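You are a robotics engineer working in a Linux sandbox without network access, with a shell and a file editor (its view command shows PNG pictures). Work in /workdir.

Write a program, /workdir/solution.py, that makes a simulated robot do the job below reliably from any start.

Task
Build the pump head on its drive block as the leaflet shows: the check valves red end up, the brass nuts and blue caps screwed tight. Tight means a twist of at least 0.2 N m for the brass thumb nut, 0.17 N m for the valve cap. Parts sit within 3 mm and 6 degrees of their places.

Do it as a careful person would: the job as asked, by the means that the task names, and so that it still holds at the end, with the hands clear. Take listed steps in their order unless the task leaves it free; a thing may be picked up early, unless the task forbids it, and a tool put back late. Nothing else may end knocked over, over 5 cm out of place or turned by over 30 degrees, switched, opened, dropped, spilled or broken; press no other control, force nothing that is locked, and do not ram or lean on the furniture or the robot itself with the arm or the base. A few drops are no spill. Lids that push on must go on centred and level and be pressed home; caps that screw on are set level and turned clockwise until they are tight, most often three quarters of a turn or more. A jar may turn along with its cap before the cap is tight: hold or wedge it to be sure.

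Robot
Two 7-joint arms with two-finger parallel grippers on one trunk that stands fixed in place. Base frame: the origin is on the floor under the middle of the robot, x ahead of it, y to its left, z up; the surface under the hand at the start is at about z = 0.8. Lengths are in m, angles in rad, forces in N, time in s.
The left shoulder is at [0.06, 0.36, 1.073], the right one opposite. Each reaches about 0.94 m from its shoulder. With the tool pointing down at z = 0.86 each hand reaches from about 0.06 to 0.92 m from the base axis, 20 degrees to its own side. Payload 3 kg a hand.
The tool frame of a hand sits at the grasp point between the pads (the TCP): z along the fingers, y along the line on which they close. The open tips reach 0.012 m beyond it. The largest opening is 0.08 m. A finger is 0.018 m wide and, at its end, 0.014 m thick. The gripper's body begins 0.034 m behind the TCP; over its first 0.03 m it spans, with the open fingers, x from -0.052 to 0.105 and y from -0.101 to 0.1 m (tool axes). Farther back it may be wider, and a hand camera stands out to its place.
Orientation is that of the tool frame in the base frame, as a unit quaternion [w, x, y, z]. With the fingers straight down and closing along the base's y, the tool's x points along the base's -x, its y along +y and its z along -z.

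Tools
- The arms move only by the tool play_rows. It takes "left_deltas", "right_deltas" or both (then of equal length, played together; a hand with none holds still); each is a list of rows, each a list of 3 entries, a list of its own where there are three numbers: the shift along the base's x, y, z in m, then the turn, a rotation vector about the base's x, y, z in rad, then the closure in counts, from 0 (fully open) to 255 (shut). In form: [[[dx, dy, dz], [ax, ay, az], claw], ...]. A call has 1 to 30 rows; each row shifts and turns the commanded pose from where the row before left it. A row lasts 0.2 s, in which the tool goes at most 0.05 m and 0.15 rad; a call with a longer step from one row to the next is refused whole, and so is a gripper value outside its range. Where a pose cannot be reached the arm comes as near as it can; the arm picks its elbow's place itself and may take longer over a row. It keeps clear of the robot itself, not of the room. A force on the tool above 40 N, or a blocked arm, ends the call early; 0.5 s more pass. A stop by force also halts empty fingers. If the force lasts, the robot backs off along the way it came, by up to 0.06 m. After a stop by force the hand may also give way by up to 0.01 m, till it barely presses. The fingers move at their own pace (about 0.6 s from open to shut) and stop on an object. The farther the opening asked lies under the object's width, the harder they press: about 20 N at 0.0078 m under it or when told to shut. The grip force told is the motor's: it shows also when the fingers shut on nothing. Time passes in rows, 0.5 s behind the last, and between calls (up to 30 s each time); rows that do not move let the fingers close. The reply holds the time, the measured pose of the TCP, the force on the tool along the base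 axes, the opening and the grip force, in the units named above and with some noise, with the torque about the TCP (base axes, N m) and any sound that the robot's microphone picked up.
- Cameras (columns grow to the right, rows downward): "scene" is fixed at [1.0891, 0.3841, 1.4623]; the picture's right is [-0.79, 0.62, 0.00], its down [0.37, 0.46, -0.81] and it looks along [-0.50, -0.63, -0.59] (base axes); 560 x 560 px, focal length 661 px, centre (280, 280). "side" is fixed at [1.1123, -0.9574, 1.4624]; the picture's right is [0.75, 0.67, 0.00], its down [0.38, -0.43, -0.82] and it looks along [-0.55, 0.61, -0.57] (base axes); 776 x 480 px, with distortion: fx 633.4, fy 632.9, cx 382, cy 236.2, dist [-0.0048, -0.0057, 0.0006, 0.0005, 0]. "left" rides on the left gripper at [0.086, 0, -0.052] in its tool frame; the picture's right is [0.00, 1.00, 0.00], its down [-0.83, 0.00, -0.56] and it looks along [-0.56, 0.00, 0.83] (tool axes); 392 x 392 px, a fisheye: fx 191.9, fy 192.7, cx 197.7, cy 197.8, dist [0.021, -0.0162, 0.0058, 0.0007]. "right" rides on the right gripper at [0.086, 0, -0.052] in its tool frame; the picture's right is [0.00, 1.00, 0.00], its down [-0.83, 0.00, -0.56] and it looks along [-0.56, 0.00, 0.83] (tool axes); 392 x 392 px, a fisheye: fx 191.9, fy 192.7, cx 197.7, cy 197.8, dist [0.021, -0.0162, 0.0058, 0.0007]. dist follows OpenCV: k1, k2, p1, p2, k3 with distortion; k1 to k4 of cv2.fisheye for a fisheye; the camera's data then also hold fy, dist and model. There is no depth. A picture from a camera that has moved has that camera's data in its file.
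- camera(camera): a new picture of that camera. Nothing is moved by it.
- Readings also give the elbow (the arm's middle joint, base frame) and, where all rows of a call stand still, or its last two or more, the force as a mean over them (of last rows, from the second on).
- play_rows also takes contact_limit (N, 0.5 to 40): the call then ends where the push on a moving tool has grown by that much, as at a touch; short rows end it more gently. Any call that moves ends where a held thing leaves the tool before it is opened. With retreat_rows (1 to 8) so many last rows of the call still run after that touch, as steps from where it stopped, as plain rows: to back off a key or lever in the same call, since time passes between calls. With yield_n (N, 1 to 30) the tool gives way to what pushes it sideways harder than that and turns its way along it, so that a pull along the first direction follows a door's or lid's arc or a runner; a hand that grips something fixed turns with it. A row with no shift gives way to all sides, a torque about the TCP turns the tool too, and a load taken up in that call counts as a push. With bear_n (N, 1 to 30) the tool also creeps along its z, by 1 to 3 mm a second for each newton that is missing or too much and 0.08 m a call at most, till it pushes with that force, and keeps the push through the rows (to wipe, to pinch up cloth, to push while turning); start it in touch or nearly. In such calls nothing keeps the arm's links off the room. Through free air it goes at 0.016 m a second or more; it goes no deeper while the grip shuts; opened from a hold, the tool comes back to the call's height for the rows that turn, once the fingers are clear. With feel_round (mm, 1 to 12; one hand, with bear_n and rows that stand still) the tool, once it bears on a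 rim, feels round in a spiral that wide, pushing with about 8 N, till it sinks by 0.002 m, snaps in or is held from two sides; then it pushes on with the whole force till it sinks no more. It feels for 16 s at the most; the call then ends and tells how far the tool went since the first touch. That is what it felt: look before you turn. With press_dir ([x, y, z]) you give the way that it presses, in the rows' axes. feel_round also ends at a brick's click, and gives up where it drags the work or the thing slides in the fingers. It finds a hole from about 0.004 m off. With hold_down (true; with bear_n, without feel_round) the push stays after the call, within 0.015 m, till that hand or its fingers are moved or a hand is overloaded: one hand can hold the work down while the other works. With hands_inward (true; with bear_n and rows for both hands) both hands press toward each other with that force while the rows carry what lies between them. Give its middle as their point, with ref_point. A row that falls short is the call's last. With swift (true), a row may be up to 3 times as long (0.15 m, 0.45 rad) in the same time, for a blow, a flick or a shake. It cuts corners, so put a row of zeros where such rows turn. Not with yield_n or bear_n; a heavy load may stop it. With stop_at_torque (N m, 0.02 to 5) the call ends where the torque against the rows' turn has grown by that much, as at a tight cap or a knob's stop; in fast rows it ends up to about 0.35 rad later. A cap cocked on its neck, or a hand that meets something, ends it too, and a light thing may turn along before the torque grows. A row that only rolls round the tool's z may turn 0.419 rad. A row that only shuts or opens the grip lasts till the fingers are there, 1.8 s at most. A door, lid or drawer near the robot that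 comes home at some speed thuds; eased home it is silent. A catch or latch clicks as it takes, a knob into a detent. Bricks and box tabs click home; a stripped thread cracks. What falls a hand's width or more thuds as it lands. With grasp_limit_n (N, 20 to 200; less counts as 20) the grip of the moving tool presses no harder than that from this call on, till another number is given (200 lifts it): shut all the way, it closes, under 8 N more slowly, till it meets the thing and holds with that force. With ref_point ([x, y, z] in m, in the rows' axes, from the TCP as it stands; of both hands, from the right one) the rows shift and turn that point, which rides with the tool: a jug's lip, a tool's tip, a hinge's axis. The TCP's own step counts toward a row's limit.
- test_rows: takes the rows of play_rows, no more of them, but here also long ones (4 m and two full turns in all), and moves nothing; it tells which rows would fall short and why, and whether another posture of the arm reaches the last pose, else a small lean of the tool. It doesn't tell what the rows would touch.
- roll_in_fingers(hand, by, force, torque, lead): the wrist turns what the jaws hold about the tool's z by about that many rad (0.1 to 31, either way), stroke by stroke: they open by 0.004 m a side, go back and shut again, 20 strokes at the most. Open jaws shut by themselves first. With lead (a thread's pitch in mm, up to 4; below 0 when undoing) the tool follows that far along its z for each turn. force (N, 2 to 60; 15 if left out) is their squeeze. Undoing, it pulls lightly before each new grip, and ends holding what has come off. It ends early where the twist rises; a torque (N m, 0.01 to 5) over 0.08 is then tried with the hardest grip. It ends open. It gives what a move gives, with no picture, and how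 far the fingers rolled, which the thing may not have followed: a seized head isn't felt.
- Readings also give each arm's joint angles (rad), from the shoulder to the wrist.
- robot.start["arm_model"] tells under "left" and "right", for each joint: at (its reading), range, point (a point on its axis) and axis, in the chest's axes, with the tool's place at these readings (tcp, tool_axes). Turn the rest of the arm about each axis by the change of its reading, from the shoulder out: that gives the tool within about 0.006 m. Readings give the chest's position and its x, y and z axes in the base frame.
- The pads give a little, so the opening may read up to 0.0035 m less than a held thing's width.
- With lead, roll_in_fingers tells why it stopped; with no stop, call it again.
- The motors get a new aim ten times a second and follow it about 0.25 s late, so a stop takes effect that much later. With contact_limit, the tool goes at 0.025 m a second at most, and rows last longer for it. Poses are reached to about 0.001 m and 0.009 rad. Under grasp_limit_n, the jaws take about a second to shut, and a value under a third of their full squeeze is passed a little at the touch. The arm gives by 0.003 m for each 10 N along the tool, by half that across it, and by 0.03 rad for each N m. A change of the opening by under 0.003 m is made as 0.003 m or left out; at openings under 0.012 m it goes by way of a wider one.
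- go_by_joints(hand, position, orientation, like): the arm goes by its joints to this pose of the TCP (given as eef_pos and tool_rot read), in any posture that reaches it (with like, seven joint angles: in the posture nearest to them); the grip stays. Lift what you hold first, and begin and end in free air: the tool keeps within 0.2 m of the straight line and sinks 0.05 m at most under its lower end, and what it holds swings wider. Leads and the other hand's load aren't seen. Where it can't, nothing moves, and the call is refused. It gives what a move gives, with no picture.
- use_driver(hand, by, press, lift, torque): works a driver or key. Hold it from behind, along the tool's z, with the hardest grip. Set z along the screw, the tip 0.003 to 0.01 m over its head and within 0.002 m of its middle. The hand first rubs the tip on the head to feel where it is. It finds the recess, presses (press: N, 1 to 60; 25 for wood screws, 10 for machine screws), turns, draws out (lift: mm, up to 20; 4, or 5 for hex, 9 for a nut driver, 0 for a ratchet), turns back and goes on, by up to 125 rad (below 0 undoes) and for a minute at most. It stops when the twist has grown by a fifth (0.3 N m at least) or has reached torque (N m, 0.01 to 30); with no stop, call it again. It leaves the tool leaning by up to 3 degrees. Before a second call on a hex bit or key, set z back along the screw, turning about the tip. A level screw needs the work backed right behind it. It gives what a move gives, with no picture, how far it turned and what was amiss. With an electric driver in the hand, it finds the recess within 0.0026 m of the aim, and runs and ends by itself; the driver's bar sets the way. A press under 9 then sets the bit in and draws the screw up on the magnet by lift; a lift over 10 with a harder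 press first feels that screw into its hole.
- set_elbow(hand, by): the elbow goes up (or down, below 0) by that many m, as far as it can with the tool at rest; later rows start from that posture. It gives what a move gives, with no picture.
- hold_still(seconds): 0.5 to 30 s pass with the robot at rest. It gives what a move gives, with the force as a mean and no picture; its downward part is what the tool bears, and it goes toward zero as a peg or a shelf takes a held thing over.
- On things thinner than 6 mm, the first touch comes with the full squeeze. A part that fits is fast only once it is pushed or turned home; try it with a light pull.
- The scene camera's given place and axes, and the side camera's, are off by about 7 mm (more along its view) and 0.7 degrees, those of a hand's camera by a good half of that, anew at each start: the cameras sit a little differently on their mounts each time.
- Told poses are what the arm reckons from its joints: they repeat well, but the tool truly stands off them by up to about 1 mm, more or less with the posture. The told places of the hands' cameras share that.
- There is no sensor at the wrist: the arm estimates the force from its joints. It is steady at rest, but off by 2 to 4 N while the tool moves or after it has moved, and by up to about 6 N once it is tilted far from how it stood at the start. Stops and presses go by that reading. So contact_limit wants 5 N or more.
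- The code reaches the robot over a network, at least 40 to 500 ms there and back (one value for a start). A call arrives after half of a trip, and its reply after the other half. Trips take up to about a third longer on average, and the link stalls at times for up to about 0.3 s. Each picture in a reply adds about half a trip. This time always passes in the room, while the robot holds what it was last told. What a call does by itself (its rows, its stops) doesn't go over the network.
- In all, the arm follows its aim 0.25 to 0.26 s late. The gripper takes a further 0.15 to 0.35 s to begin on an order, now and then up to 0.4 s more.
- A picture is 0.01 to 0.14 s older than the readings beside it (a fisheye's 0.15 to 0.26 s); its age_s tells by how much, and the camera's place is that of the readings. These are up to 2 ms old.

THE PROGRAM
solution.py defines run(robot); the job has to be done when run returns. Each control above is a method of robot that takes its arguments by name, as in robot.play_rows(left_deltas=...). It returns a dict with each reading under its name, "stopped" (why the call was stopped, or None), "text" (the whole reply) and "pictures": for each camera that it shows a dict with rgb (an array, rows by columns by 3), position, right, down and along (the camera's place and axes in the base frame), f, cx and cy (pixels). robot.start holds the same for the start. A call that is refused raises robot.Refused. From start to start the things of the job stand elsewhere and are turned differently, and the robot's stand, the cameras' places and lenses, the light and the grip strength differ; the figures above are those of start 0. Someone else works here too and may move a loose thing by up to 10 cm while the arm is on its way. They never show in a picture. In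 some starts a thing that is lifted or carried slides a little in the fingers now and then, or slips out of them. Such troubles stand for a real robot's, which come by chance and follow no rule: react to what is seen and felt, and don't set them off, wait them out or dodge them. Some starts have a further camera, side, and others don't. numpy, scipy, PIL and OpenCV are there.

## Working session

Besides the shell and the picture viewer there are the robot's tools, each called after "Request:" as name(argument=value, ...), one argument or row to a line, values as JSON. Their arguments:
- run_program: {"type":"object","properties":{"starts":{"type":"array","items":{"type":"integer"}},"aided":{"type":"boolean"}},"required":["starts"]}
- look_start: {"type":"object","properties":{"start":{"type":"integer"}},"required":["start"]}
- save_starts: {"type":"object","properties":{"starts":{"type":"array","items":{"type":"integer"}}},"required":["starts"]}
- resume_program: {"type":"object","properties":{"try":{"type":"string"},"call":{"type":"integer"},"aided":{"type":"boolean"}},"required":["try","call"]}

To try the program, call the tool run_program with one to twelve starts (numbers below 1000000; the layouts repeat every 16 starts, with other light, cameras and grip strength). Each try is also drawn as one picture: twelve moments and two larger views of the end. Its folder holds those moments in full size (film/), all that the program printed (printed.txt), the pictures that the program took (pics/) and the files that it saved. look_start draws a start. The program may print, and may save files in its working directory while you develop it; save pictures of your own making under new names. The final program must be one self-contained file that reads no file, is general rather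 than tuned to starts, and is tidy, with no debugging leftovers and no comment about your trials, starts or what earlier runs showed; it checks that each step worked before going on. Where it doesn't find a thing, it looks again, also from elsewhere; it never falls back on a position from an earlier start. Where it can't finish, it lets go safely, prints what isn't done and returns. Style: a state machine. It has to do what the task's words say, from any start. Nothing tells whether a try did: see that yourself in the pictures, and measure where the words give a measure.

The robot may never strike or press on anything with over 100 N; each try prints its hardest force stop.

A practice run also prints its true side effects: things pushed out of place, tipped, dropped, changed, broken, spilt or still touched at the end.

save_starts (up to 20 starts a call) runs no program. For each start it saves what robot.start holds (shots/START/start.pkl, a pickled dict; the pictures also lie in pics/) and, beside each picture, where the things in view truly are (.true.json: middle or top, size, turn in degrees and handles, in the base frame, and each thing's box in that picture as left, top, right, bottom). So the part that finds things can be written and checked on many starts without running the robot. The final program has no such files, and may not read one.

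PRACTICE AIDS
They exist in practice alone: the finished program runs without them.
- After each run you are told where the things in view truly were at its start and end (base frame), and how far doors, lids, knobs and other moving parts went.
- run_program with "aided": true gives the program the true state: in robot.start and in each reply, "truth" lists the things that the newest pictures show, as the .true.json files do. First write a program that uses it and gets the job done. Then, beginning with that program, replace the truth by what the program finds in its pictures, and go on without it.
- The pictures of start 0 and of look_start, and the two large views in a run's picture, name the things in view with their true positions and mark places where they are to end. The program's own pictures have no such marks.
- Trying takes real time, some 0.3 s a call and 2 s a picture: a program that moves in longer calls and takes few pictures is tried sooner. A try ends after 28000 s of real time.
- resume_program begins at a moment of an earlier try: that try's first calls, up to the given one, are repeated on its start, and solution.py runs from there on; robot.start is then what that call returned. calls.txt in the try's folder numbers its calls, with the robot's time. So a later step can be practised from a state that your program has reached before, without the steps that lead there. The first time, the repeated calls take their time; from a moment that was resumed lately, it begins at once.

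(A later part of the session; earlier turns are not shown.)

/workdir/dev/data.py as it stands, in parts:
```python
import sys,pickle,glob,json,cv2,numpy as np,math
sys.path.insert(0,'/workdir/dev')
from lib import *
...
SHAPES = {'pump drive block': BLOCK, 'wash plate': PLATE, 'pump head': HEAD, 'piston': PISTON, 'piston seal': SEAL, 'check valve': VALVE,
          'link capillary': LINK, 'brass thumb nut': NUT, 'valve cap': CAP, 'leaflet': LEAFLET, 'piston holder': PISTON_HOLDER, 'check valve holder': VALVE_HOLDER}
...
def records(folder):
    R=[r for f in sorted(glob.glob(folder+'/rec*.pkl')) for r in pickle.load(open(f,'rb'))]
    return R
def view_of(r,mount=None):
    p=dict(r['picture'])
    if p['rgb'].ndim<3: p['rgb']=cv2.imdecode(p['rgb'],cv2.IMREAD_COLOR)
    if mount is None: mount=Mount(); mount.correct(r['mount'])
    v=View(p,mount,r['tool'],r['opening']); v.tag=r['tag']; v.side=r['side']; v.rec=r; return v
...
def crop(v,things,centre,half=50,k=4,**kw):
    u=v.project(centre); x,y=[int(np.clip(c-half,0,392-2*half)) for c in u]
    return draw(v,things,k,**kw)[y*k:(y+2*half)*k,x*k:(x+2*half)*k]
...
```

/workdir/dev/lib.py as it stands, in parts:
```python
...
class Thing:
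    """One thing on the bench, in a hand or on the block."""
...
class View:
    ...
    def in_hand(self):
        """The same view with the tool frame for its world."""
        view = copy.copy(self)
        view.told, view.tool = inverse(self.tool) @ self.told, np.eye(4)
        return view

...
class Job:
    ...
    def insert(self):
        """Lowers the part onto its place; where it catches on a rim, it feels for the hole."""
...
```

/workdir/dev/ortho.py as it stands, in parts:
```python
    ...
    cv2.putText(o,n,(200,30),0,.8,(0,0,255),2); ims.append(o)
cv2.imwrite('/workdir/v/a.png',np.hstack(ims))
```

```bash
cd /workdir; cat runs/024_start6/printed.txt | head; sed -n '19,$p' runs/024_start15/log.txt | grep -v -E "not done|slide|between|  over|stroke" | sed -E 's/\[#[0-9# ]*\]//; s/ +/ /g' | cut -c1-150 | sed -n 1,135p
```

```text
98 pick: the piston has slid in the fingers
644 insert: the check valve has slid in the fingers
672 carry: the check valve has slid in the fingers
714 drag: no hand can get at the check valve
 84 PLAN t167 
 84 APPROACH t167 piston@[ 0.5429 -0.0488 0.8048]/61.2 right [ 0.543 -0.049 0.842 4.472 0. 0. ] spot None
 91 measure piston [-0.2 0.1 -0.7] merit 0.62 <true [ 0.2 -0.3 2. ] z0.806 yaw61 tilt0>
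 91 PICK t179 piston@[ 0.5427 -0.0487 0.804 ]/61.2 
 101 hold [ 0.21 -0.32 0.52] sup 0.65 w 0.0129 <true [0.4 0.7 1.9] z0.831 yaw62 tilt1>
 101 CARRY t194 piston@[ 0.5426 -0.0489 0.8291]/61.4 
 103 hold [-0.08 -0.09 -0.04] sup 0.67 w 0.0129 <true [-0.2 0.3 1.6] z0.93 yaw19 tilt1>
 105 hold [-0.02 0.06 0.06] sup 0.72 w 0.0129 <true [0.6 0.3 1.8] z0.93 yaw19 tilt1>
 107 hold [ 0.15 -0.02 0.35] sup 0.69 w 0.0129 <true [0.4 0.5 2.2] z0.93 yaw19 tilt1>
 107 measure drive block [-0.4 0.4 -0.2] merit 0.63 <true [0.3 0.4 1.4] z0.8 yaw-26 tilt0>
 107 INSERT t205 piston@[ 0.8137 -0.3866 0.9278]/18.8 
 113 hold [0.01 0.07 0.09] sup 0.60 w 0.0129 <true [0.1 0.7 2.1] z0.854 yaw19 tilt0>
 114 insert 0.0357 -0.7000 <true [-0.3 0.4 2.2] z0.836 yaw19 tilt0>
 115 hold [0.06 0.28 0.13] sup 0.45 w 0.0129 <true [-0.3 0.4 2.2] z0.836 yaw19 tilt0>
 115 LET_GO t218 piston@[ 0.8132 -0.3863 0.8338]/18.7 
 117 INSPECT t221 piston@[ 0.8129 -0.3862 0.8241]/18.8 
 124 measure drive block [0.6 0.2 0.2] merit 0.56 <true [-0.4 0.2 1.2] z0.8 yaw-26 tilt0>
 124 measure piston [ 0.2 -0.3 -0.7] merit 0.59 <true [0.3 0.4 2.4] z0.826 yaw18 tilt0>
 124 seated [ 0.0002 -0.0003 -0.0007] <true [0.3 0.4 2.4] z0.826 yaw18 tilt0>
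 124 PLAN t232 
 124 APPROACH t232 piston@[ 0.5642 -0.0097 0.8048]/61.2 right [ 0.564 -0.01 0.842 4.472 0. 0. ] spot None
 130 measure piston [ 0.2 0.5 -0.6] merit 0.67 <true [0.5 0.1 1.7] z0.806 yaw61 tilt0>
 130 PICK t243 piston@[ 0.5644 -0.0092 0.8043]/61.2 
 141 hold [ 0.13 -0.28 0.33] sup 0.63 w 0.0129 <true [0.4 0.3 2.3] z0.831 yaw62 tilt1>
 141 CARRY t257 piston@[ 0.5636 -0.0093 0.8287]/61.1 
 143 hold [-0.06 -0.03 -0.05] sup 0.64 w 0.0129 <true [-0. 0.6 2. ] z0.93 yaw19 tilt1>
 145 hold [ 0.16 -0.13 0.35] sup 0.62 w 0.0129 <true [0.2 0.6 1.8] z0.93 yaw19 tilt1>
 145 !! carry: the piston has slid in the fingers
 145 RECOVER t265 piston@[ 0.7958 -0.2966 0.9282]/18.8 
 145 SET_DOWN t265 piston@[ 0.7958 -0.2966 0.9282]/18.8 right [ 0.564 -0.009 0.841 -1.811 -0.001 0.001] spot [ 0.82 -0.28]
 147 hold [ 0.04 -0.02 0.04] sup 0.74 w 0.0129 <true [-0.8 -0. 3.8] z0.819 yaw5 tilt2>
 150 PLAN t276 piston@[ 0.8198 -0.28 0.8 ]/4.0 
 150 APPROACH t276 piston@[ 0.8198 -0.28 0.8 ]/4.0 right [ 0.82 -0.28 0.837 3.997 0. 0. ] spot None
 157 measure piston [-2.5 -0.9 -2.4] merit 0.68 <true [ 0.6 -0.1 2.4] z0.8 yaw5 tilt0>
 157 PICK t285 piston@[ 0.8172 -0.2809 0.7976]/4.0 
 166 hold [ 0.16 -0.15 0.45] sup 0.70 w 0.0129 <true [0.6 0.1 2.1] z0.825 yaw5 tilt0>
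 166 CARRY t296 piston@[ 0.8175 -0.2811 0.8229]/4.0 
 168 hold [0.25 0.02 0.56] sup 0.69 w 0.0129 <true [0.6 0.2 2.3] z0.931 yaw-11 tilt0>
 170 hold [ 0.24 -0.03 0.57] sup 0.64 w 0.0129 <true [1.1 0.4 1.7] z0.93 yaw-11 tilt0>
 172 hold [0.19 0.06 0.48] sup 0.71 w 0.0129 <true [0.2 0.5 2.8] z0.931 yaw-11 tilt0>
 172 measure drive block [-0.5 -0.3 -0.1] merit 0.67 <true [0.2 0.4 1.4] z0.8 yaw-26 tilt0>
 172 INSERT t305 piston@[ 0.7688 -0.3636 0.9282]/-11.3 
 176 hold [ 0. -0.01 0.05] sup 0.59 w 0.0129 <true [-0. -0. 2.] z0.854 yaw-11 tilt0>
 177 insert 0.0356 0.5000 <true [0.7 0.4 2.3] z0.836 yaw-11 tilt0>
 178 hold [ 0.28 -0. 0.47] sup 0.51 w 0.0129 <true [0.7 0.4 2.3] z0.836 yaw-11 tilt0>
 178 LET_GO t314 piston@[ 0.7683 -0.3644 0.8337]/-11.3 
 180 INSPECT t318 piston@[ 0.7681 -0.3643 0.8241]/-11.2 
 187 measure drive block [ 0.3 -0.3 0.3] merit 0.64 <true [-0.1 0.4 1.1] z0.8 yaw-26 tilt0>
 187 measure piston [-0. 0.4 -0.4] merit 0.61 <true [0.6 0.2 2. ] z0.826 yaw-11 tilt0>
 187 seated [-0. 0.0004 -0.0004] <true [0.6 0.2 2. ] z0.826 yaw-11 tilt0>
 187 PLAN t328 
 187 APPROACH t328 wash plate@[ 0.6104 -0.5917 0.7994]/107.4 right [ 0.61 -0.592 0.821 5.016 0. 0. ] spot None
 193 measure wash plate [ 0.6 -0.7 -0.4] merit 0.85 <true [0. 0.4 1. ] z0.8 yaw107 tilt0>
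 193 PICK t338 wash plate@[ 0.6109 -0.5925 0.799 ]/107.4 
 201 hold [-0.12 -0.1 -0.01] sup 0.84 w 0.0315 <true [-0. 0.4 1.4] z0.825 yaw107 tilt0>
 201 CARRY t348 wash plate@[ 0.611 -0.5923 0.8236]/107.5 
 203 hold [-0.11 0.01 0.03] sup 0.76 w 0.0315 <true [ 0.4 -0.5 1.1] z0.929 yaw-26 tilt0>
 205 hold [-0.11 -0. 0.04] sup 0.79 w 0.0315 <true [0.5 0.1 1.3] z0.949 yaw-27 tilt0>
 207 hold [-0.03 -0.02 -0.08] sup 0.81 w 0.0315 <true [ 0.3 -0.1 1.4] z0.928 yaw-27 tilt0>
 207 measure drive block [-0.3 0. 0.1] merit 0.43 <true [0.4 0.4 1. ] z0.8 yaw-26 tilt0>
 207 INSERT t360 wash plate@[ 0.7907 -0.3749 0.9276]/-26.6 
 213 hold [-0.15 -0.02 0.03] sup 0.82 w 0.0315 <true [-0.1 0.2 1. ] z0.908 yaw-27 tilt0>
 215 insert 0.0532 0.3000 <true [0.5 0.2 1.3] z0.852 yaw-26 tilt1>
 216 hold [-0.14 -0.03 0.05] sup 0.68 w 0.0315 <true [0.5 0.2 1.3] z0.852 yaw-26 tilt1>
 216 LET_GO t373 wash plate@[ 0.7906 -0.3752 0.8517]/-26.5 
 218 INSPECT t377 wash plate@[ 0.7905 -0.3756 0.8485]/-26.5 
 225 measure drive block [ 0.3 -0. 0.1] merit 0.69 <true [0.1 0.7 0.9] z0.8 yaw-26 tilt0>
 225 measure wash plate [-0.4 0.3 0.4] merit 0.80 <true [0.7 0.3 1. ] z0.85 yaw-27 tilt0>
 225 seated [-0.0004 0.0003 0.0004] <true [0.7 0.3 1. ] z0.85 yaw-27 tilt0>
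 225 PLAN t386 
 225 APPROACH t386 piston seal@[ 0.487 -0.2204 0.7996]/0.0 right [ 0.486 -0.218 0.816 4.974 0.35 0. ] spot [ 0.52 -0.18]
 231 measure piston seal [ 0.6 -0.8 -0.8] merit 0.78 <true [0.4 0.2 0.8] z0.8 yaw-126 tilt0>
 231 PICK t400 piston seal@[ 0.4876 -0.2212 0.7988]/-0.0 
 240 hold [ 0.06 -0.21 0.16] sup 0.62 w 0.0125 <true [ 0.1 -0.4 1.1] z0.825 yaw-126 tilt0>
 240 SET_DOWN t412 piston seal@[ 0.4879 -0.2216 0.8235]/-0.1 right [ 0.487 -0.219 0.815 -1.309 0.35 0. ] spot [ 0.52 -0.18]
 242 hold [0.07 0.12 0.15] sup 0.64 w 0.0125 <true [-0.3 -0.2 1.2] z0.817 yaw-126 tilt0>
 245 PLAN t422 piston seal@[ 0.5205 -0.1798 0.8 ]/-0.1 
 245 APPROACH t422 piston seal@[ 0.5205 -0.1798 0.8 ]/-0.1 right [ 0.52 -0.18 0.814 4.71 0. 0. ] spot None
 252 measure piston seal [-0.3 0.1 -1.5] merit 0.81 <true [-0.2 -0.3 1.1] z0.8 yaw-126 tilt0>
 252 PICK t434 piston seal@[ 0.5202 -0.1797 0.7985]/-0.1 
 260 hold [-0.23 -0.03 -0.2 ] sup 0.69 w 0.0129 <true [-0.1 -0.3 1.4] z0.825 yaw-126 tilt0>
 260 CARRY t444 piston seal@[ 0.5202 -0.1797 0.8232]/-0.2 
 262 hold [-0.38 -0.19 -0.42] sup 0.57 w 0.0129 <true [0.2 0.5 2. ] z0.931 yaw178 tilt0>
 264 hold [-0.38 -0.17 -0.43] sup 0.56 w 0.0129 <true [ 0.5 -0.4 1.1] z0.931 yaw178 tilt0>
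 266 hold [-0.37 0.07 -0.38] sup 0.57 w 0.0129 <true [ 0.7 -0.1 1.2] z0.931 yaw178 tilt0>
 266 measure drive block [-0. 0.2 -0.4] merit 0.68 <true [0.1 0.4 1.3] z0.8 yaw-26 tilt0>
 266 measure wash plate [ 0.3 -0.2 0.3] merit 0.81 <true [0.5 0.3 1.1] z0.85 yaw-27 tilt0>
 266 INSERT t454 piston seal@[ 0.7683 -0.3639 0.9294]/-56.6 
 272 hold [-0.33 -0.19 -0.35] sup 0.56 w 0.0129 <true [-0.3 -0. 1.3] z0.896 yaw178 tilt0>
 273 insert 0.0688 -0.3000 <true [-0.4 0.2 1.6] z0.869 yaw178 tilt0>
 274 hold [-0.3 0.3 -0.33] sup 0.26 w 0.0129 <true [-0.4 0.2 1.6] z0.869 yaw178 tilt0>
 274 LET_GO t465 piston seal@[ 0.7684 -0.3642 0.867 ]/-56.8 
 276 INSPECT t469 piston seal@[ 0.7681 -0.3641 0.8662]/-56.6 
 283 measure drive block [ 0.1 -0.2 0.2] merit 0.67 <true [-0. 0.6 1.1] z0.8 yaw-26 tilt0>
 283 measure wash plate [-0.1 0.1 -0.1] merit 0.81 <true [0.5 0.4 1. ] z0.85 yaw-27 tilt0>
 283 measure piston seal [ 0. -0.2 0.7] merit 0.71 <true [-0.2 0.4 1.5] z0.868 yaw178 tilt0>
 283 seated [ 0. -0.0002 0.0007] <true [-0.2 0.4 1.5] z0.868 yaw178 tilt0>
 283 PLAN t478 
 283 APPROACH t478 piston seal@[0.7974 0.08 0.7998]/-0.0 left [0.797 0.08 0.814 2.094 0. 0. ] spot [0.72 0.02]
 290 measure piston seal [ 0.3 0.7 -0.9] merit 0.76 <true [0.3 0.3 0.8] z0.8 yaw-70 tilt0>
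 290 PICK t496 piston seal@[0.7977 0.0807 0.7988]/-0.0 
 299 hold [-0.19 0. -0.06] sup 0.71 w 0.0129 <true [0.3 0.3 1.7] z0.825 yaw-70 tilt0>
 299 SET_DOWN t508 piston seal@[0.7977 0.0807 0.8239]/0.1 left [ 0.798 0.081 0.813 2.094 -0. -0. ] spot [0.72 0.02]
 301 hold [-0.18 0.14 -0.04] sup 0.65 w 0.0129 <true [ 0.1 -0.6 1.7] z0.816 yaw-70 tilt0>
 304 PLAN t519 piston seal@[0.7199 0.0205 0.8 ]/0.3 
 304 APPROACH t519 piston seal@[0.7199 0.0205 0.8 ]/0.3 right [0.72 0.021 0.814 4.455 0. 0. ] spot None
 311 measure piston seal [-0.1 -0.5 -1.2] merit 0.80 <true [0.2 0. 0.8] z0.8 yaw-70 tilt0>
 311 PICK t537 piston seal@[0.7198 0.02 0.7988]/0.3 
 320 hold [-0.23 -0.1 -0.2 ] sup 0.65 w 0.0129 <true [ 0.6 -0.1 1.9] z0.824 yaw-70 tilt0>
 320 CARRY t549 piston seal@[0.7194 0.0201 0.8227]/0.5 
 322 hold [-0.25 0.18 -0.21] sup 0.55 w 0.0129 <true [-0.4 0.4 1.5] z0.929 yaw-97 tilt0>
 324 hold [-0.29 0.5 -0.32] sup 0.60 w 0.0129 <true [0.7 0. 1.4] z0.949 yaw-97 tilt0>
 326 hold [-0.26 0.56 -0.25] sup 0.55 w 0.0129 <true [-0.1 0.2 1.9] z0.929 yaw-97 tilt0>
 326 measure drive block [ 0. 0.3 -0.6] merit 0.64 <true [-0.1 0.4 1.7] z0.8 yaw-26 tilt0>
 326 measure wash plate [-0. -0.1 0.9] merit 0.79 <true [0.4 0.3 0.8] z0.85 yaw-27 tilt0>
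 326 INSERT t560 piston seal@[ 0.8121 -0.3862 0.9277]/-26.8 
 331 hold [-0.3 0.34 -0.28] sup 0.61 w 0.0129 <true [0.1 0.5 2. ] z0.895 yaw-97 tilt0>
 332 insert 0.0689 -0.2000 <true [-0.1 0.7 1.9] z0.868 yaw-97 tilt0>
 333 hold [-0.27 0.01 -0.28] sup 0.30 w 0.0129 <true [-0.1 0.7 1.9] z0.868 yaw-97 tilt0>
 333 LET_GO t570 piston seal@[ 0.8131 -0.3867 0.8667]/-26.7 
 335 INSPECT t573 piston seal@[ 0.8129 -0.3864 0.8658]/-26.6 
 343 measure drive block [-0. 0.1 -0.2] merit 0.61 <true [-0.1 0.3 1.9] z0.8 yaw-26 tilt0>
 343 measure wash plate [ 0.1 -0.1 0.3] merit 0.77 <true [0.3 0.3 0.7] z0.85 yaw-27 tilt0>
 343 measure piston seal [ 0.3 -0.4 1.5] merit 0.68 <true [ 0.7 -0.2 1.5] z0.868 yaw-97 tilt0>
 343 seated [ 0.0003 -0.0004 0.0015] <true [ 0.7 -0.2 1.5] z0.868 yaw-97 tilt0>
 343 PLAN t585 
 343 APPROACH t585 pump head@[ 0.6162 -0.2851 0.8 ]/86.1 right [ 0.616 -0.285 0.822 4.645 0. 0. ] spot None
 349 measure pump head [-0.7 0.6 -1.3] merit 0.77 <true [0.4 0.6 1.3] z0.8 yaw-94 tilt0>
 349 PICK t594 pump head@[ 0.6155 -0.2845 0.7987]/86.4 
 359 hold [-0.19 0.02 0.44] sup 0.73 w 0.0319 <true [-0.2 -0.5 1.7] z0.825 yaw-94 tilt0>
 359 CARRY t608 pump head@[ 0.6152 -0.2845 0.8233]/86.3 
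 361 hold [-0.29 -0.03 0.43] sup 0.69 w 0.0319 <true [-0.2 -0.6 1.7] z0.928 yaw154 tilt0>
 363 hold [-0.25 -0.03 0.42] sup 0.69 w 0.0319 <true [-0. -0.4 0.8] z0.948 yaw154 tilt0>
 365 hold [-0.22 -0.02 0.43] sup 0.73 w 0.0319 <true [ 0.2 -0.7 1.1] z0.928 yaw154 tilt0>
 365 measure drive block [-0.2 0.1 0.6] merit 0.43 <true [0.2 0.3 1.3] z0.8 yaw-26 tilt0>
```

```bash
cd /workdir; sed -n '19,$p' runs/024_start15/log.txt | grep -v -E "not done|slide|between|  over|stroke|drive block|PLAN|CARRY|PICK|INSPECT" | sed -E 's/\[#[0-9# ]*\]//; s/ +/ /g' | cut -c1-140 | awk '$1>=365' | sed -n 1,118p
```

```text
 365 hold [-0.22 -0.02 0.43] sup 0.73 w 0.0319 <true [ 0.2 -0.7 1.1] z0.928 yaw154 tilt0>
 365 INSERT t620 pump head@[ 0.7908 -0.3753 0.9269]/-26.2 
 371 hold [-0.26 -0.03 0.44] sup 0.73 w 0.0319 <true [ 0.5 -0.3 1.1] z0.908 yaw154 tilt0>
 372 insert 0.0687 -3.7000 <true [ 0.2 -0.2 1.1] z0.868 yaw154 tilt0>
 373 hold [-0.29 -0.03 0.49] sup 0.68 w 0.0319 <true [ 0.2 -0.2 1.1] z0.868 yaw154 tilt0>
 373 LET_GO t632 pump head@[ 0.7909 -0.3748 0.8669]/-25.9 
 382 measure pump head [0. 0.3 1. ] merit 0.74 <true [0.3 0.2 1.2] z0.868 yaw154 tilt0>
 382 seated [0. 0.0003 0.001 ] <true [0.3 0.2 1.2] z0.868 yaw154 tilt0>
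 382 APPROACH t646 brass thumb nut@[ 0.7897 -0.2273 0.7996]/0.0 right [ 0.79 -0.227 0.816 4.189 0. 0. ] spot None
 388 measure brass thumb nut [ 0.3 1.3 -1.6] merit 0.81 <true [-0. 0. 1.6] z0.8 yaw-12 tilt0>
 397 hold [-0.38 -0.1 -0.61] sup 0.82 w 0.0247 <true [ 0.4 -0.2 2.1] z0.825 yaw-14 tilt0>
 399 hold [-0.38 -0.04 -0.6 ] sup 0.80 w 0.0247 <true [-0.5 0.4 1.6] z0.93 yaw-25 tilt0>
 399 INSERT t676 brass thumb nut@[ 0.8515 -0.4055 0.9279]/-11.3 
 403 hold [-0.37 0.01 -0.58] sup 0.80 w 0.0247 <true [-0.1 -0.4 1.7] z0.909 yaw-25 tilt0>
 404 insert 0.1015 -0.7000 <true [0.4 0.4 1.2] z0.902 yaw-25 tilt0>
 405 felt 0.1014 0.6000 <true [0.4 0.4 1.3] z0.902 yaw-26 tilt0>
 406 hold [-0.4 -0.02 -0.58] sup 0.78 w 0.0247 <true [0.4 0.4 1.3] z0.902 yaw-26 tilt0>
 406 SCREW t687 brass thumb nut@[ 0.8516 -0.4054 0.9002]/-11.0 
 406 sector -3.9132 -0.9132 0.8516 -0.4052 0.9160 <true [0.4 0.4 1.3] z0.902 yaw-26 tilt0>
 473 TIGHTEN t810 brass thumb nut@[ 0.8516 -0.4052 0.8948]/0.0 
 488 twist 0.0016 4.0000 True <true [ 0.4 -0.8 0.7] z0.896 yaw-51 tilt0>
 495 twisted 24.7000 <true [ 0.4 -0.8 0.7] z0.896 yaw-51 tilt0>
 496 SCREW t840 brass thumb nut@[ 0.8516 -0.4052 0.8964]/0.0 
 496 sector -3.9132 -0.9132 0.8516 -0.4052 0.9124 <true [ 0.4 -0.8 -0.9] z0.896 yaw-51 tilt0>
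 522 TIGHTEN t887 brass thumb nut@[ 0.8516 -0.4052 0.8948]/0.0 
 537 twist 0.0015 2.4000 True <true [ 0.4 -0.8 0.7] z0.896 yaw-53 tilt0>
 544 twisted 25.4000 <true [ 0.4 -0.8 0.7] z0.896 yaw-53 tilt0>
 552 measure brass thumb nut [ 1.1 -0.2 -0.8] merit 0.77 <true [-0.4 -0.4 1.9] z0.896 yaw-53 tilt0>
 552 seated [ 0.0011 -0.0002 -0.0008] <true [-0.4 -0.4 1.9] z0.896 yaw-53 tilt0>
 552 MOVE_LEAFLET t926 brass thumb nut@[ 0.8992 -0.5244 0.7994]/-0.0 
 558 views <true [ 0.8 -0.6 0.1] z0.8 yaw27 tilt0>
 558 leaflet [0.85[ 0.425 -0.481] 0.46[ 0.422 -0.412] 0.29[ 0.287 -0.356] 0.29[ 0.421 -0.337] 0.28[ 0.375 -0.322]] <true [ 0.8 -0.6 0.1] z0.
 564 pinch [ 0.4503 -0.2782 0.9167 0.6524 -0.9504 -1.0361] 0.0030 [0.2000 3.0000 -1.1000] <true [ 0.8 -0.6 0.1] z0.8 yaw27 tilt0>
 565 slid None 0.0030 [0.6000 2.9000 1.1000] <true [ 0.8 -0.6 0.1] z0.8 yaw27 tilt0>
 576 views <true [ 0.8 -0.6 0.1] z0.8 yaw27 tilt0>
 576 leaflet [0.83[ 0.374 -0.88 ] 0.45[ 0.374 -0.819] 0.37[ 0.255 -0.753] 0.37[ 0.376 -0.669] 0.15[ 0.118 -0.747]] <true [ 0.8 -0.6 0.1] z0.
 576 leaflet at leaflet@[ 0.3757 -0.8793 0.8006]/90.0 0.4014 <true [ 0.8 -0.6 0.1] z0.8 yaw27 tilt0>
 576 APPROACH t999 brass thumb nut@[ 0.8992 -0.5244 0.7994]/-0.0 right [ 0.897 -0.523 0.816 5.498 0.35 0. ] spot [ 0.8 -0.52]
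 586 measure brass thumb nut [ 0.6 -0.5 -1.7] merit 0.74 <true [ 0.2 -0.1 1.8] z0.8 yaw27 tilt0>
 596 hold [ 0.28 -0.17 0.22] sup 0.67 w 0.0247 <true [ 1. -0.1 2.6] z0.825 yaw27 tilt0>
 596 SET_DOWN t1036 brass thumb nut@[ 0.9 -0.5248 0.8229]/-0.3 right [ 0.898 -0.523 0.815 -0.785 0.35 0. ] spot [ 0.8 -0.52]
 599 hold [0.27 0. 0.21] sup 0.58 w 0.0247 <true [ 0.1 -0.9 2. ] z0.817 yaw-2 tilt0>
 602 APPROACH t1048 brass thumb nut@[ 0.8006 -0.5197 0.8 ]/-30.2 right [ 0.801 -0.52 0.816 3.661 0. 0. ] spot None
 609 measure brass thumb nut [ 0.1 -0.8 -1.8] merit 0.76 <true [ 0.3 -0.5 1.3] z0.8 yaw-2 tilt0>
 617 hold [-0.28 -0.07 -0.35] sup 0.76 w 0.0255 <true [ 0.6 -0.6 2. ] z0.825 yaw-2 tilt0>
 620 hold [-0.28 -0.05 -0.35] sup 0.75 w 0.0255 <true [-0.4 -0.8 2.3] z0.931 yaw16 tilt0>
 622 hold [-0.29 -0.02 -0.37] sup 0.77 w 0.0255 <true [ 0.5 -0.4 2. ] z0.931 yaw16 tilt0>
 624 hold [-0.28 -0.04 -0.35] sup 0.76 w 0.0255 <true [ 0.3 -0.5 1.5] z0.931 yaw16 tilt0>
 624 INSERT t1084 brass thumb nut@[ 0.7297 -0.3445 0.929 ]/-11.6 
 629 hold [-0.29 -0.04 -0.36] sup 0.77 w 0.0255 <true [-0.4 -0.2 2. ] z0.909 yaw17 tilt0>
 630 insert 0.1021 -1.1000 <true [0. 0.2 1.2] z0.902 yaw16 tilt0>
 631 felt 0.1018 0.3000 <true [-0.1 0.1 1.5] z0.902 yaw15 tilt0>
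 632 hold [-0.25 -0.01 -0.34] sup 0.75 w 0.0255 <true [-0.1 0.1 1.5] z0.902 yaw15 tilt0>
 632 SCREW t1096 brass thumb nut@[ 0.7301 -0.345 0.9 ]/-11.7 
 632 sector -3.8337 -0.8337 0.7302 -0.3449 0.9162 <true [-0.1 0.1 1.5] z0.902 yaw15 tilt0>
 699 TIGHTEN t1223 brass thumb nut@[ 0.7302 -0.3449 0.8943]/0.0 
 712 twist 0.0022 2.3000 True <true [-0.2 -0.1 1.2] z0.896 yaw-3 tilt0>
 717 twisted 24.9000 <true [-0.2 -0.1 1.2] z0.896 yaw-4 tilt0>
 718 SCREW t1251 brass thumb nut@[ 0.7302 -0.3449 0.8965]/0.0 
 718 sector -3.8337 -0.8337 0.7302 -0.3449 0.9125 <true [-0.2 -0.1 -1. ] z0.896 yaw-4 tilt0>
 749 TIGHTEN t1308 brass thumb nut@[ 0.7302 -0.3449 0.8943]/0.0 
 762 twist 0.0020 4.4000 True <true [-0.2 -0.1 1.2] z0.896 yaw-6 tilt0>
 767 twisted 25.5000 <true [-0.2 -0.1 1.2] z0.896 yaw-7 tilt0>
 768 SCREW t1337 brass thumb nut@[ 0.7302 -0.3449 0.8963]/0.0 
 768 sector -3.8337 -0.8337 0.7302 -0.3449 0.9123 <true [-0.2 -0.1 -0.8] z0.896 yaw-7 tilt0>
 799 TIGHTEN t1395 brass thumb nut@[ 0.7302 -0.3449 0.8943]/0.0 
 812 twist 0.0020 27.4000 False <true [-1.2 -0.1 1.2] z0.896 yaw-9 tilt0>
 812 twisted 27.4000 <true [-1.2 -0.1 1.2] z0.896 yaw-9 tilt0>
 813 SCREW t1416 brass thumb nut@[ 0.7302 -0.3449 0.8963]/0.0 
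 813 sector -3.8337 -0.8337 0.7302 -0.3449 0.9123 <true [-1.2 -0.1 -0.8] z0.896 yaw-9 tilt0>
 844 TIGHTEN t1472 brass thumb nut@[ 0.7302 -0.3449 0.8943]/0.0 
 857 twist 0.0021 1.1000 True <true [-1.2 -0.1 1.2] z0.896 yaw-9 tilt0>
 863 twisted 27.4000 <true [-1.2 -0.1 1.2] z0.896 yaw-9 tilt0>
 872 measure brass thumb nut [0.2 0.3 1. ] merit 0.78 <true [-0.2 -0.9 1.4] z0.896 yaw-9 tilt0>
 872 seated [0.0002 0.0003 0.001 ] <true [-0.2 -0.9 1.4] z0.896 yaw-9 tilt0>
 872 APPROACH t1510 check valve@[ 0.737 -0.1202 0.8038]/70.3 right [ 0.737 -0.12 0.83 4.369 0. 0. ] spot [ 0.7 -0.2]
 881 measure check valve [-0.8 0.2 0.3] merit 0.79 <true [-0.2 -0.1 1.9] z0.806 yaw70 tilt0>
 890 hold [-0.2 -0.25 -0.25] sup 0.55 w 0.0091 <true [-0.2 0.5 2. ] z0.831 yaw70 tilt0>
 890 !! pick: the check valve has slid in the fingers
 890 RECOVER t1548 check valve@[ 0.7361 -0.1205 0.829 ]/70.6 
 890 SET_DOWN t1548 check valve@[ 0.7361 -0.1205 0.829 ]/70.6 right [ 0.736 -0.12 0.83 -1.914 0.001 0. ] spot [ 0.7 -0.2]
 893 hold [0.02 0.1 0.03] sup 0.57 w 0.0091 <true [ 0. -1.5 2.3] z0.818 yaw70 tilt7>
 896 APPROACH t1560 check valve@[ 0.7006 -0.1999 0.8 ]/70.3 right [ 0.701 -0.2 0.826 4.107 0. 0. ] spot None
 906 measure check valve [-0.5 -0.3 -1.9] merit 0.74 <true [-0. 0.1 1.9] z0.8 yaw70 tilt0>
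 916 hold [-0.18 0.14 -0.24] sup 0.51 w 0.0091 <true [ 0.3 -0.1 2. ] z0.825 yaw70 tilt0>
 918 hold [-0.14 -0.15 -0.18] sup 0.51 w 0.0091 <true [-0.1 -0.3 2.2] z0.931 yaw63 tilt0>
 921 hold [-0.16 -0.09 -0.19] sup 0.50 w 0.0091 <true [ 0.6 -0.3 2.1] z0.931 yaw63 tilt0>
 923 hold [-0.15 0.27 -0.19] sup 0.41 w 0.0091 <true [ 0.1 -0.5 2. ] z0.931 yaw63 tilt0>
 923 measure pump head [ 0.6 -0.2 -0.2] merit 0.77 <true [ 0.3 -0.3 1.5] z0.868 yaw154 tilt0>
 923 INSERT t1600 check valve@[ 0.7669 -0.3635 0.929 ]/63.9 
 929 hold [-0.19 -0.08 -0.24] sup 0.47 w 0.0091 <true [ 0.1 -0.9 2. ] z0.914 yaw64 tilt0>
 930 insert 0.0990 0.9000 <true [-0.2 0.2 1.4] z0.898 yaw64 tilt0>
 931 hold [-0.14 -0.21 -0.18] sup 0.30 w 0.0091 <true [-0.2 0.2 1.4] z0.898 yaw64 tilt0>
 931 !! insert: the check valve has slid in the fingers
 931 RECOVER t1610 check valve@[ 0.7672 -0.3631 0.8966]/64.0 
 931 SET_DOWN t1610 check valve@[ 0.7672 -0.3631 0.8966]/64.0 right [ 0.7 -0.2 0.824 -2.176 -0. 0. ] spot [ 0.72 -0.48]
 933 hold [0.02 0.03 0.03] sup 0.13 w 0.0091 <true [ 1.5 -2.1 9. ] z0.823 yaw63 tilt9>
 933 !! set_down: the check valve has slid in the fingers
 933 RECOVER t1616 check valve@[ 0.7195 -0.4799 0.814 ]/63.6 
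 933 SET_DOWN t1616 check valve@[ 0.7195 -0.4799 0.814 ]/63.6 right [ 0.7 -0.2 0.824 -2.176 -0. 0. ] spot [ 0.72 -0.48]
 935 hold [-0. -0.25 -0.03] sup 0.44 w 0.0091 <true [-1.1 -2.2 9.8] z0.824 yaw63 tilt17>
 938 APPROACH t1626 check valve@[ 0.7198 -0.4802 0.8 ]/63.5 right [ 0.72 -0.48 0.826 3.727 0. 0. ] spot None
 946 measure check valve [2.1 0.5 0. ] merit 0.00 <true [-19.9 -19.3 -7. ] z0.799 yaw135 tilt90>
 946 !! the check valve is not where it was
 946 SEARCH t1637 check valve@[ 0.7198 -0.4802 0.8 ]/63.5 
 957 measure check valve [-3. -1.5 0.3] merit 0.00 <true [-14.8 -17.4 -7.3] z0.799 yaw135 tilt90>
 957 stock check valve [0.33[ 0.697 -0.505] 0.01[ 0.749 -0.09 ] 0.00[ 0.933 -0.329] 0.00[ 0.726 -0.125]] <true [-17.8 -18.8 -7. ] z0.799 yaw
 957 APPROACH t1657 check valve@[0.736 0.1023 0.7995]/0.0 right [0.735 0.103 0.825 5.76 0.2 0. ] spot [0.7 0.06]
 963 measure check valve [-0.2 0.5 -1.2] merit 0.79 <true [0.1 0.2 1.7] z0.8 yaw117 tilt0>
 972 hold [ 0.18 -0.09 0.36] sup 0.68 w 0.0091 <true [0.4 0. 1.6] z0.825 yaw118 tilt0>
 972 SET_DOWN t1689 check valve@[0.7356 0.1029 0.8234]/0.0 right [ 0.735 0.103 0.824 -0.524 0.2 -0. ] spot [0.7 0.06]
 974 hold [ 0.18 -0.12 0.35] sup 0.61 w 0.0091 <true [-0. -0.7 1.7] z0.817 yaw118 tilt0>
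 977 APPROACH t1700 check valve@[0.7001 0.0594 0.8 ]/0.0 right [0.7 0.059 0.826 4.451 0. 0. ] spot None
 984 measure check valve [ 0.4 -0.2 -1.7] merit 0.73 <true [ 0.5 -0.2 1.7] z0.8 yaw118 tilt0>
 993 hold [-0.12 0.18 -0.09] sup 0.56 w 0.0091 <true [ 0.1 -0.4 1.7] z0.825 yaw117 tilt0>
 995 hold [-0.07 -0.03 -0.03] sup 0.54 w 0.0091 <true [ 0.1 -0.6 1.8] z0.932 yaw91 tilt0>
 998 hold [-0.07 -0.23 -0.03] sup 0.51 w 0.0091 <true [ 0.2 -0.3 1.4] z0.932 yaw91 tilt0>
1000 hold [-0.04 -0.03 -0.01] sup 0.48 w 0.0091 <true [-0.2 -0. 1.1] z0.932 yaw91 tilt0>
```

```bash
cd /workdir; export OMP_NUM_THREADS=1; cat dev/show.py; cat > dev/h1.py <<'EOF'
import sys; sys.path.insert(0,'/workdir/dev')
from data import *
R=records(sys.argv[1]); NAMES={s.name:s for s in SHAPES.values()}
ims=[]; seen={}
for i,r in enumerate(R):
    if r['held']:
        name,hold=r['held']; seen[name]=seen.get(name,0)+1
        if seen[name] not in ((1,2,4,5,6) if name!='check valve' else (3,4,6,7,8)): continue
        v=view_of(r).in_hand(); t=Thing(NAMES[name],hold)
        half=70 if name in('wash plate','pump head') else 45
        im=crop(v,[t] if seen[name] in (1,3) else [],t.middle,half,4); im=cv2.resize(im,(270,270),interpolation=cv2.INTER_AREA)
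        cv2.putText(im,f"{i} {r['tag']}",(3,14),0,.5,(0,255,255)); ims.append(im)
while len(ims)%5: ims.append(ims[0]*0)
cv2.imwrite('/workdir/v/a.png',np.vstack([np.hstack(ims[i:i+5]) for i in range(0,len(ims),5)]))
EOF
python3 dev/h1.py runs/024_start15
```

```text
import pickle,cv2,numpy as np
def undist(p,c3=None,f=700,W=640,H=480):
    """pinhole view looking at world point c3"""
    Rc=np.array([p['right'],p['down'],p['along']])
    a=Rc@(np.array(c3)-p['position']); a/=np.linalg.norm(a)
    r=np.cross([0,1,0],a); r/=np.linalg.norm(r); d=np.cross(a,r)
    K=np.array([[p['f'],0,p['cx']],[0,p['fy'],p['cy']],[0,0,1]])
    N=np.array([[f,0,W/2],[0,f,H/2],[0,0,1.]])
    m1,m2=cv2.fisheye.initUndistortRectifyMap(K,p['dist'],np.array([r,d,a]),N,(W,H),cv2.CV_32FC1)
    return cv2.remap(np.ascontiguousarray(p['rgb'][...,::-1]),m1,m2,cv2.INTER_CUBIC)
def grid(ims,n):
    while len(ims)%n: ims.append(np.zeros_like(ims[0]))
    return np.vstack([np.hstack(ims[i:i+n]) for i in range(0,len(ims),n)])
```

View /workdir/v/a.png

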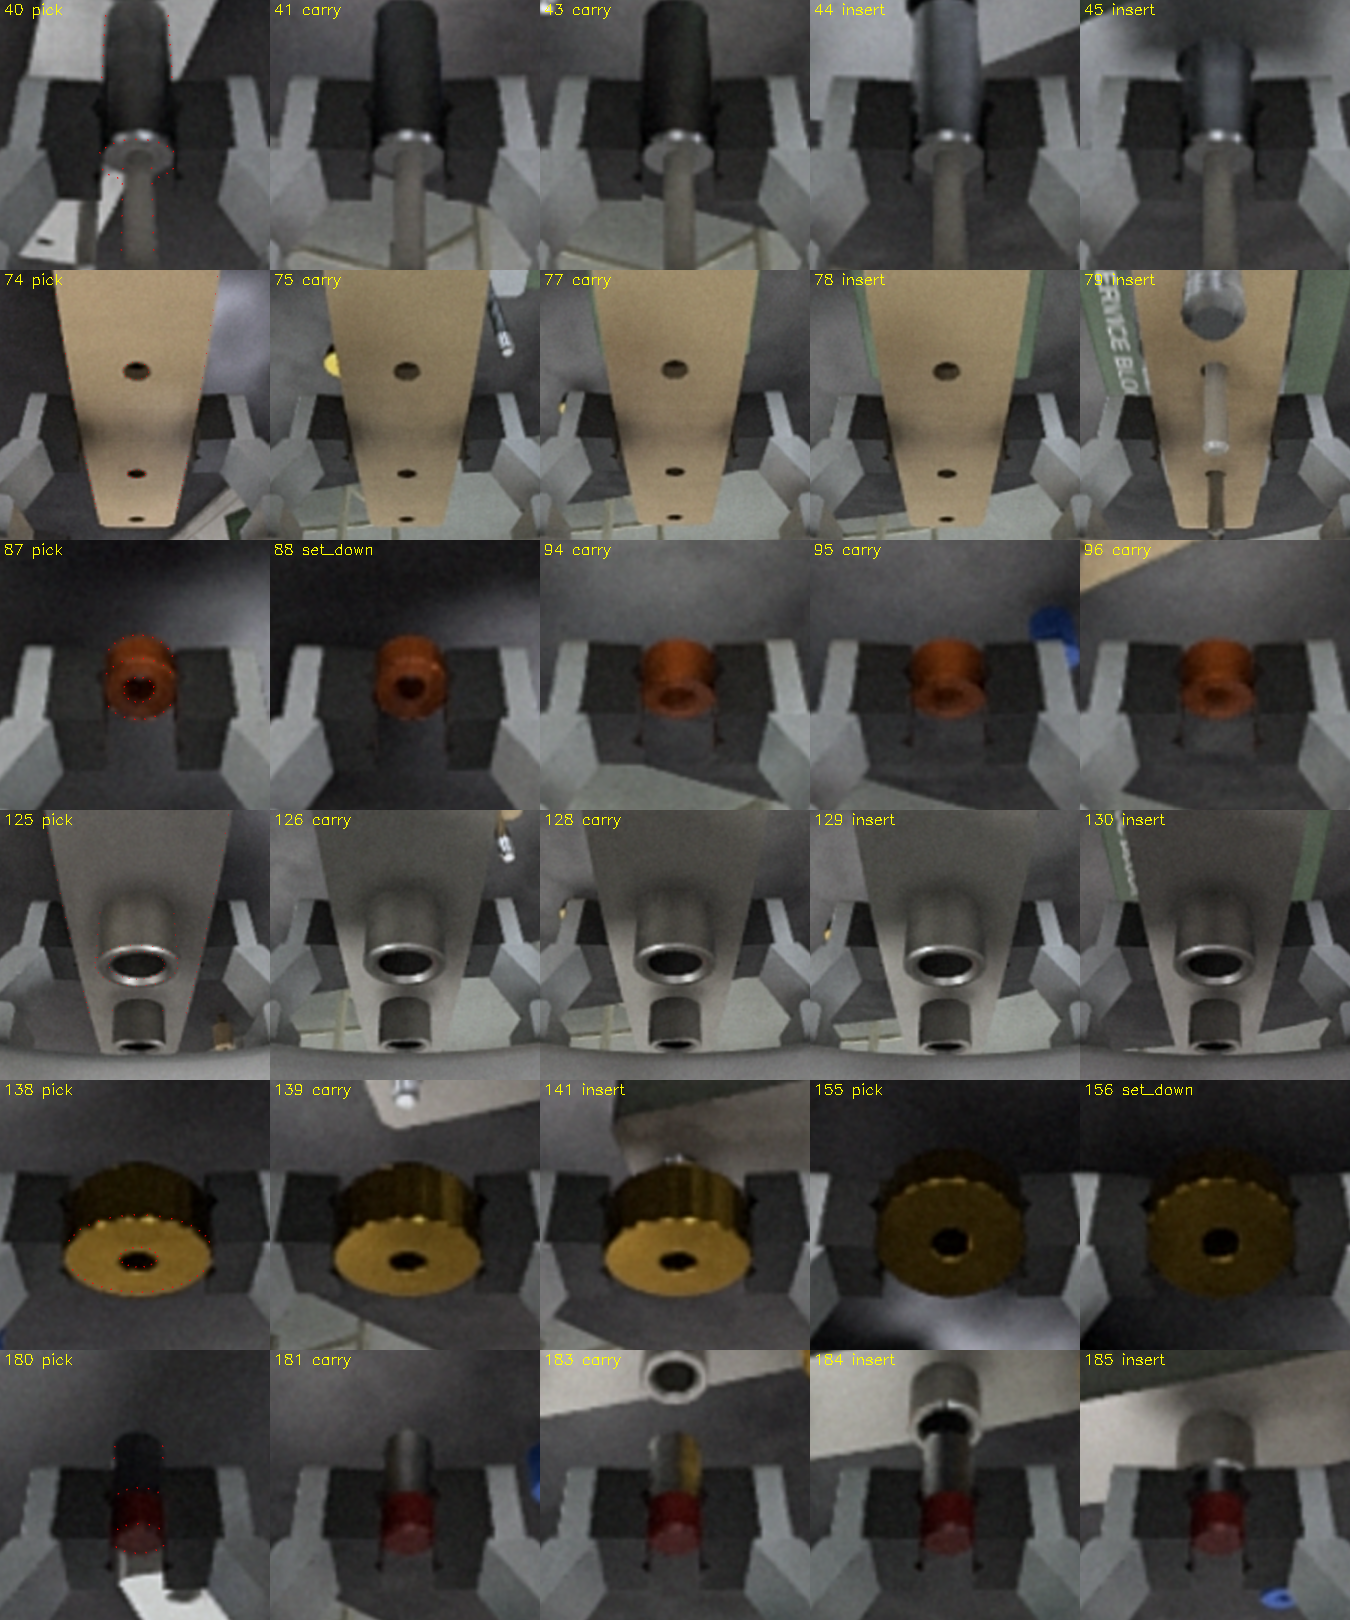

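```bash
cd /workdir; ls; ls runs src dev; wc -l src/*; cat dev/build.sh; df -h . | tail -1
```

```text
__pycache__
dev
old
pics
runs
shots
solution.py
src
start0
v
dev:
aided.py
base.py
blind.py
build.sh
calls.py
corr0.pkl
d1.py
d2.py
d3.py
data.py
e_cap.py
e_far.py
e_hand.py
e_high.py
e_mech.py
e_noise.py
e_nut.py
e_sem.py
f1.py
f2.py
far.py
h1.py
lib.py
m0.py
mock.py
ortho.py
plans.py
rec.py
show.py
tail.py
top.py

runs:
002_start4
003_start0
004_start0
005_start0
006_start0
006_start1
006_start6
006_start7
007_start0
007_start6
008_start0
008_start1
008_start2
008_start3
008_start5
008_start7
008_start9
009_start0
010_start0
011_start4
012_start4
013_start0
014_start0
015_start0
016_start0
017_start0
018_start0
019_start0
020_start0
021_start0
022_start1
022_start15
022_start9
023_start1
023_start12
023_start15
024_start0
024_start1
024_start12
024_start13
024_start15
024_start2
024_start3
024_start4
024_start5
024_start6
024_start7
024_start9

src:
00_head.py
10_shapes.py
20_view.py
30_find.py
35_scene.py
40_arm.py
50_plan.py
60_job.py
   87 src/00_head.py
  209 src/10_shapes.py
  244 src/20_view.py
  180 src/30_find.py
  137 src/35_scene.py
  373 src/40_arm.py
  168 src/50_plan.py
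  589 src/60_job.py
 1987 total
#!/bin/bash
# usage: build.sh [extra files...]  -> solution.py
cd /workdir; cat src/[0-9]*.py > dev/lib.py; cat dev/lib.py "$@" > solution.py; python3 -m py_compile solution.py
/dev/vda        252G  2.3G   79G   3% /
```

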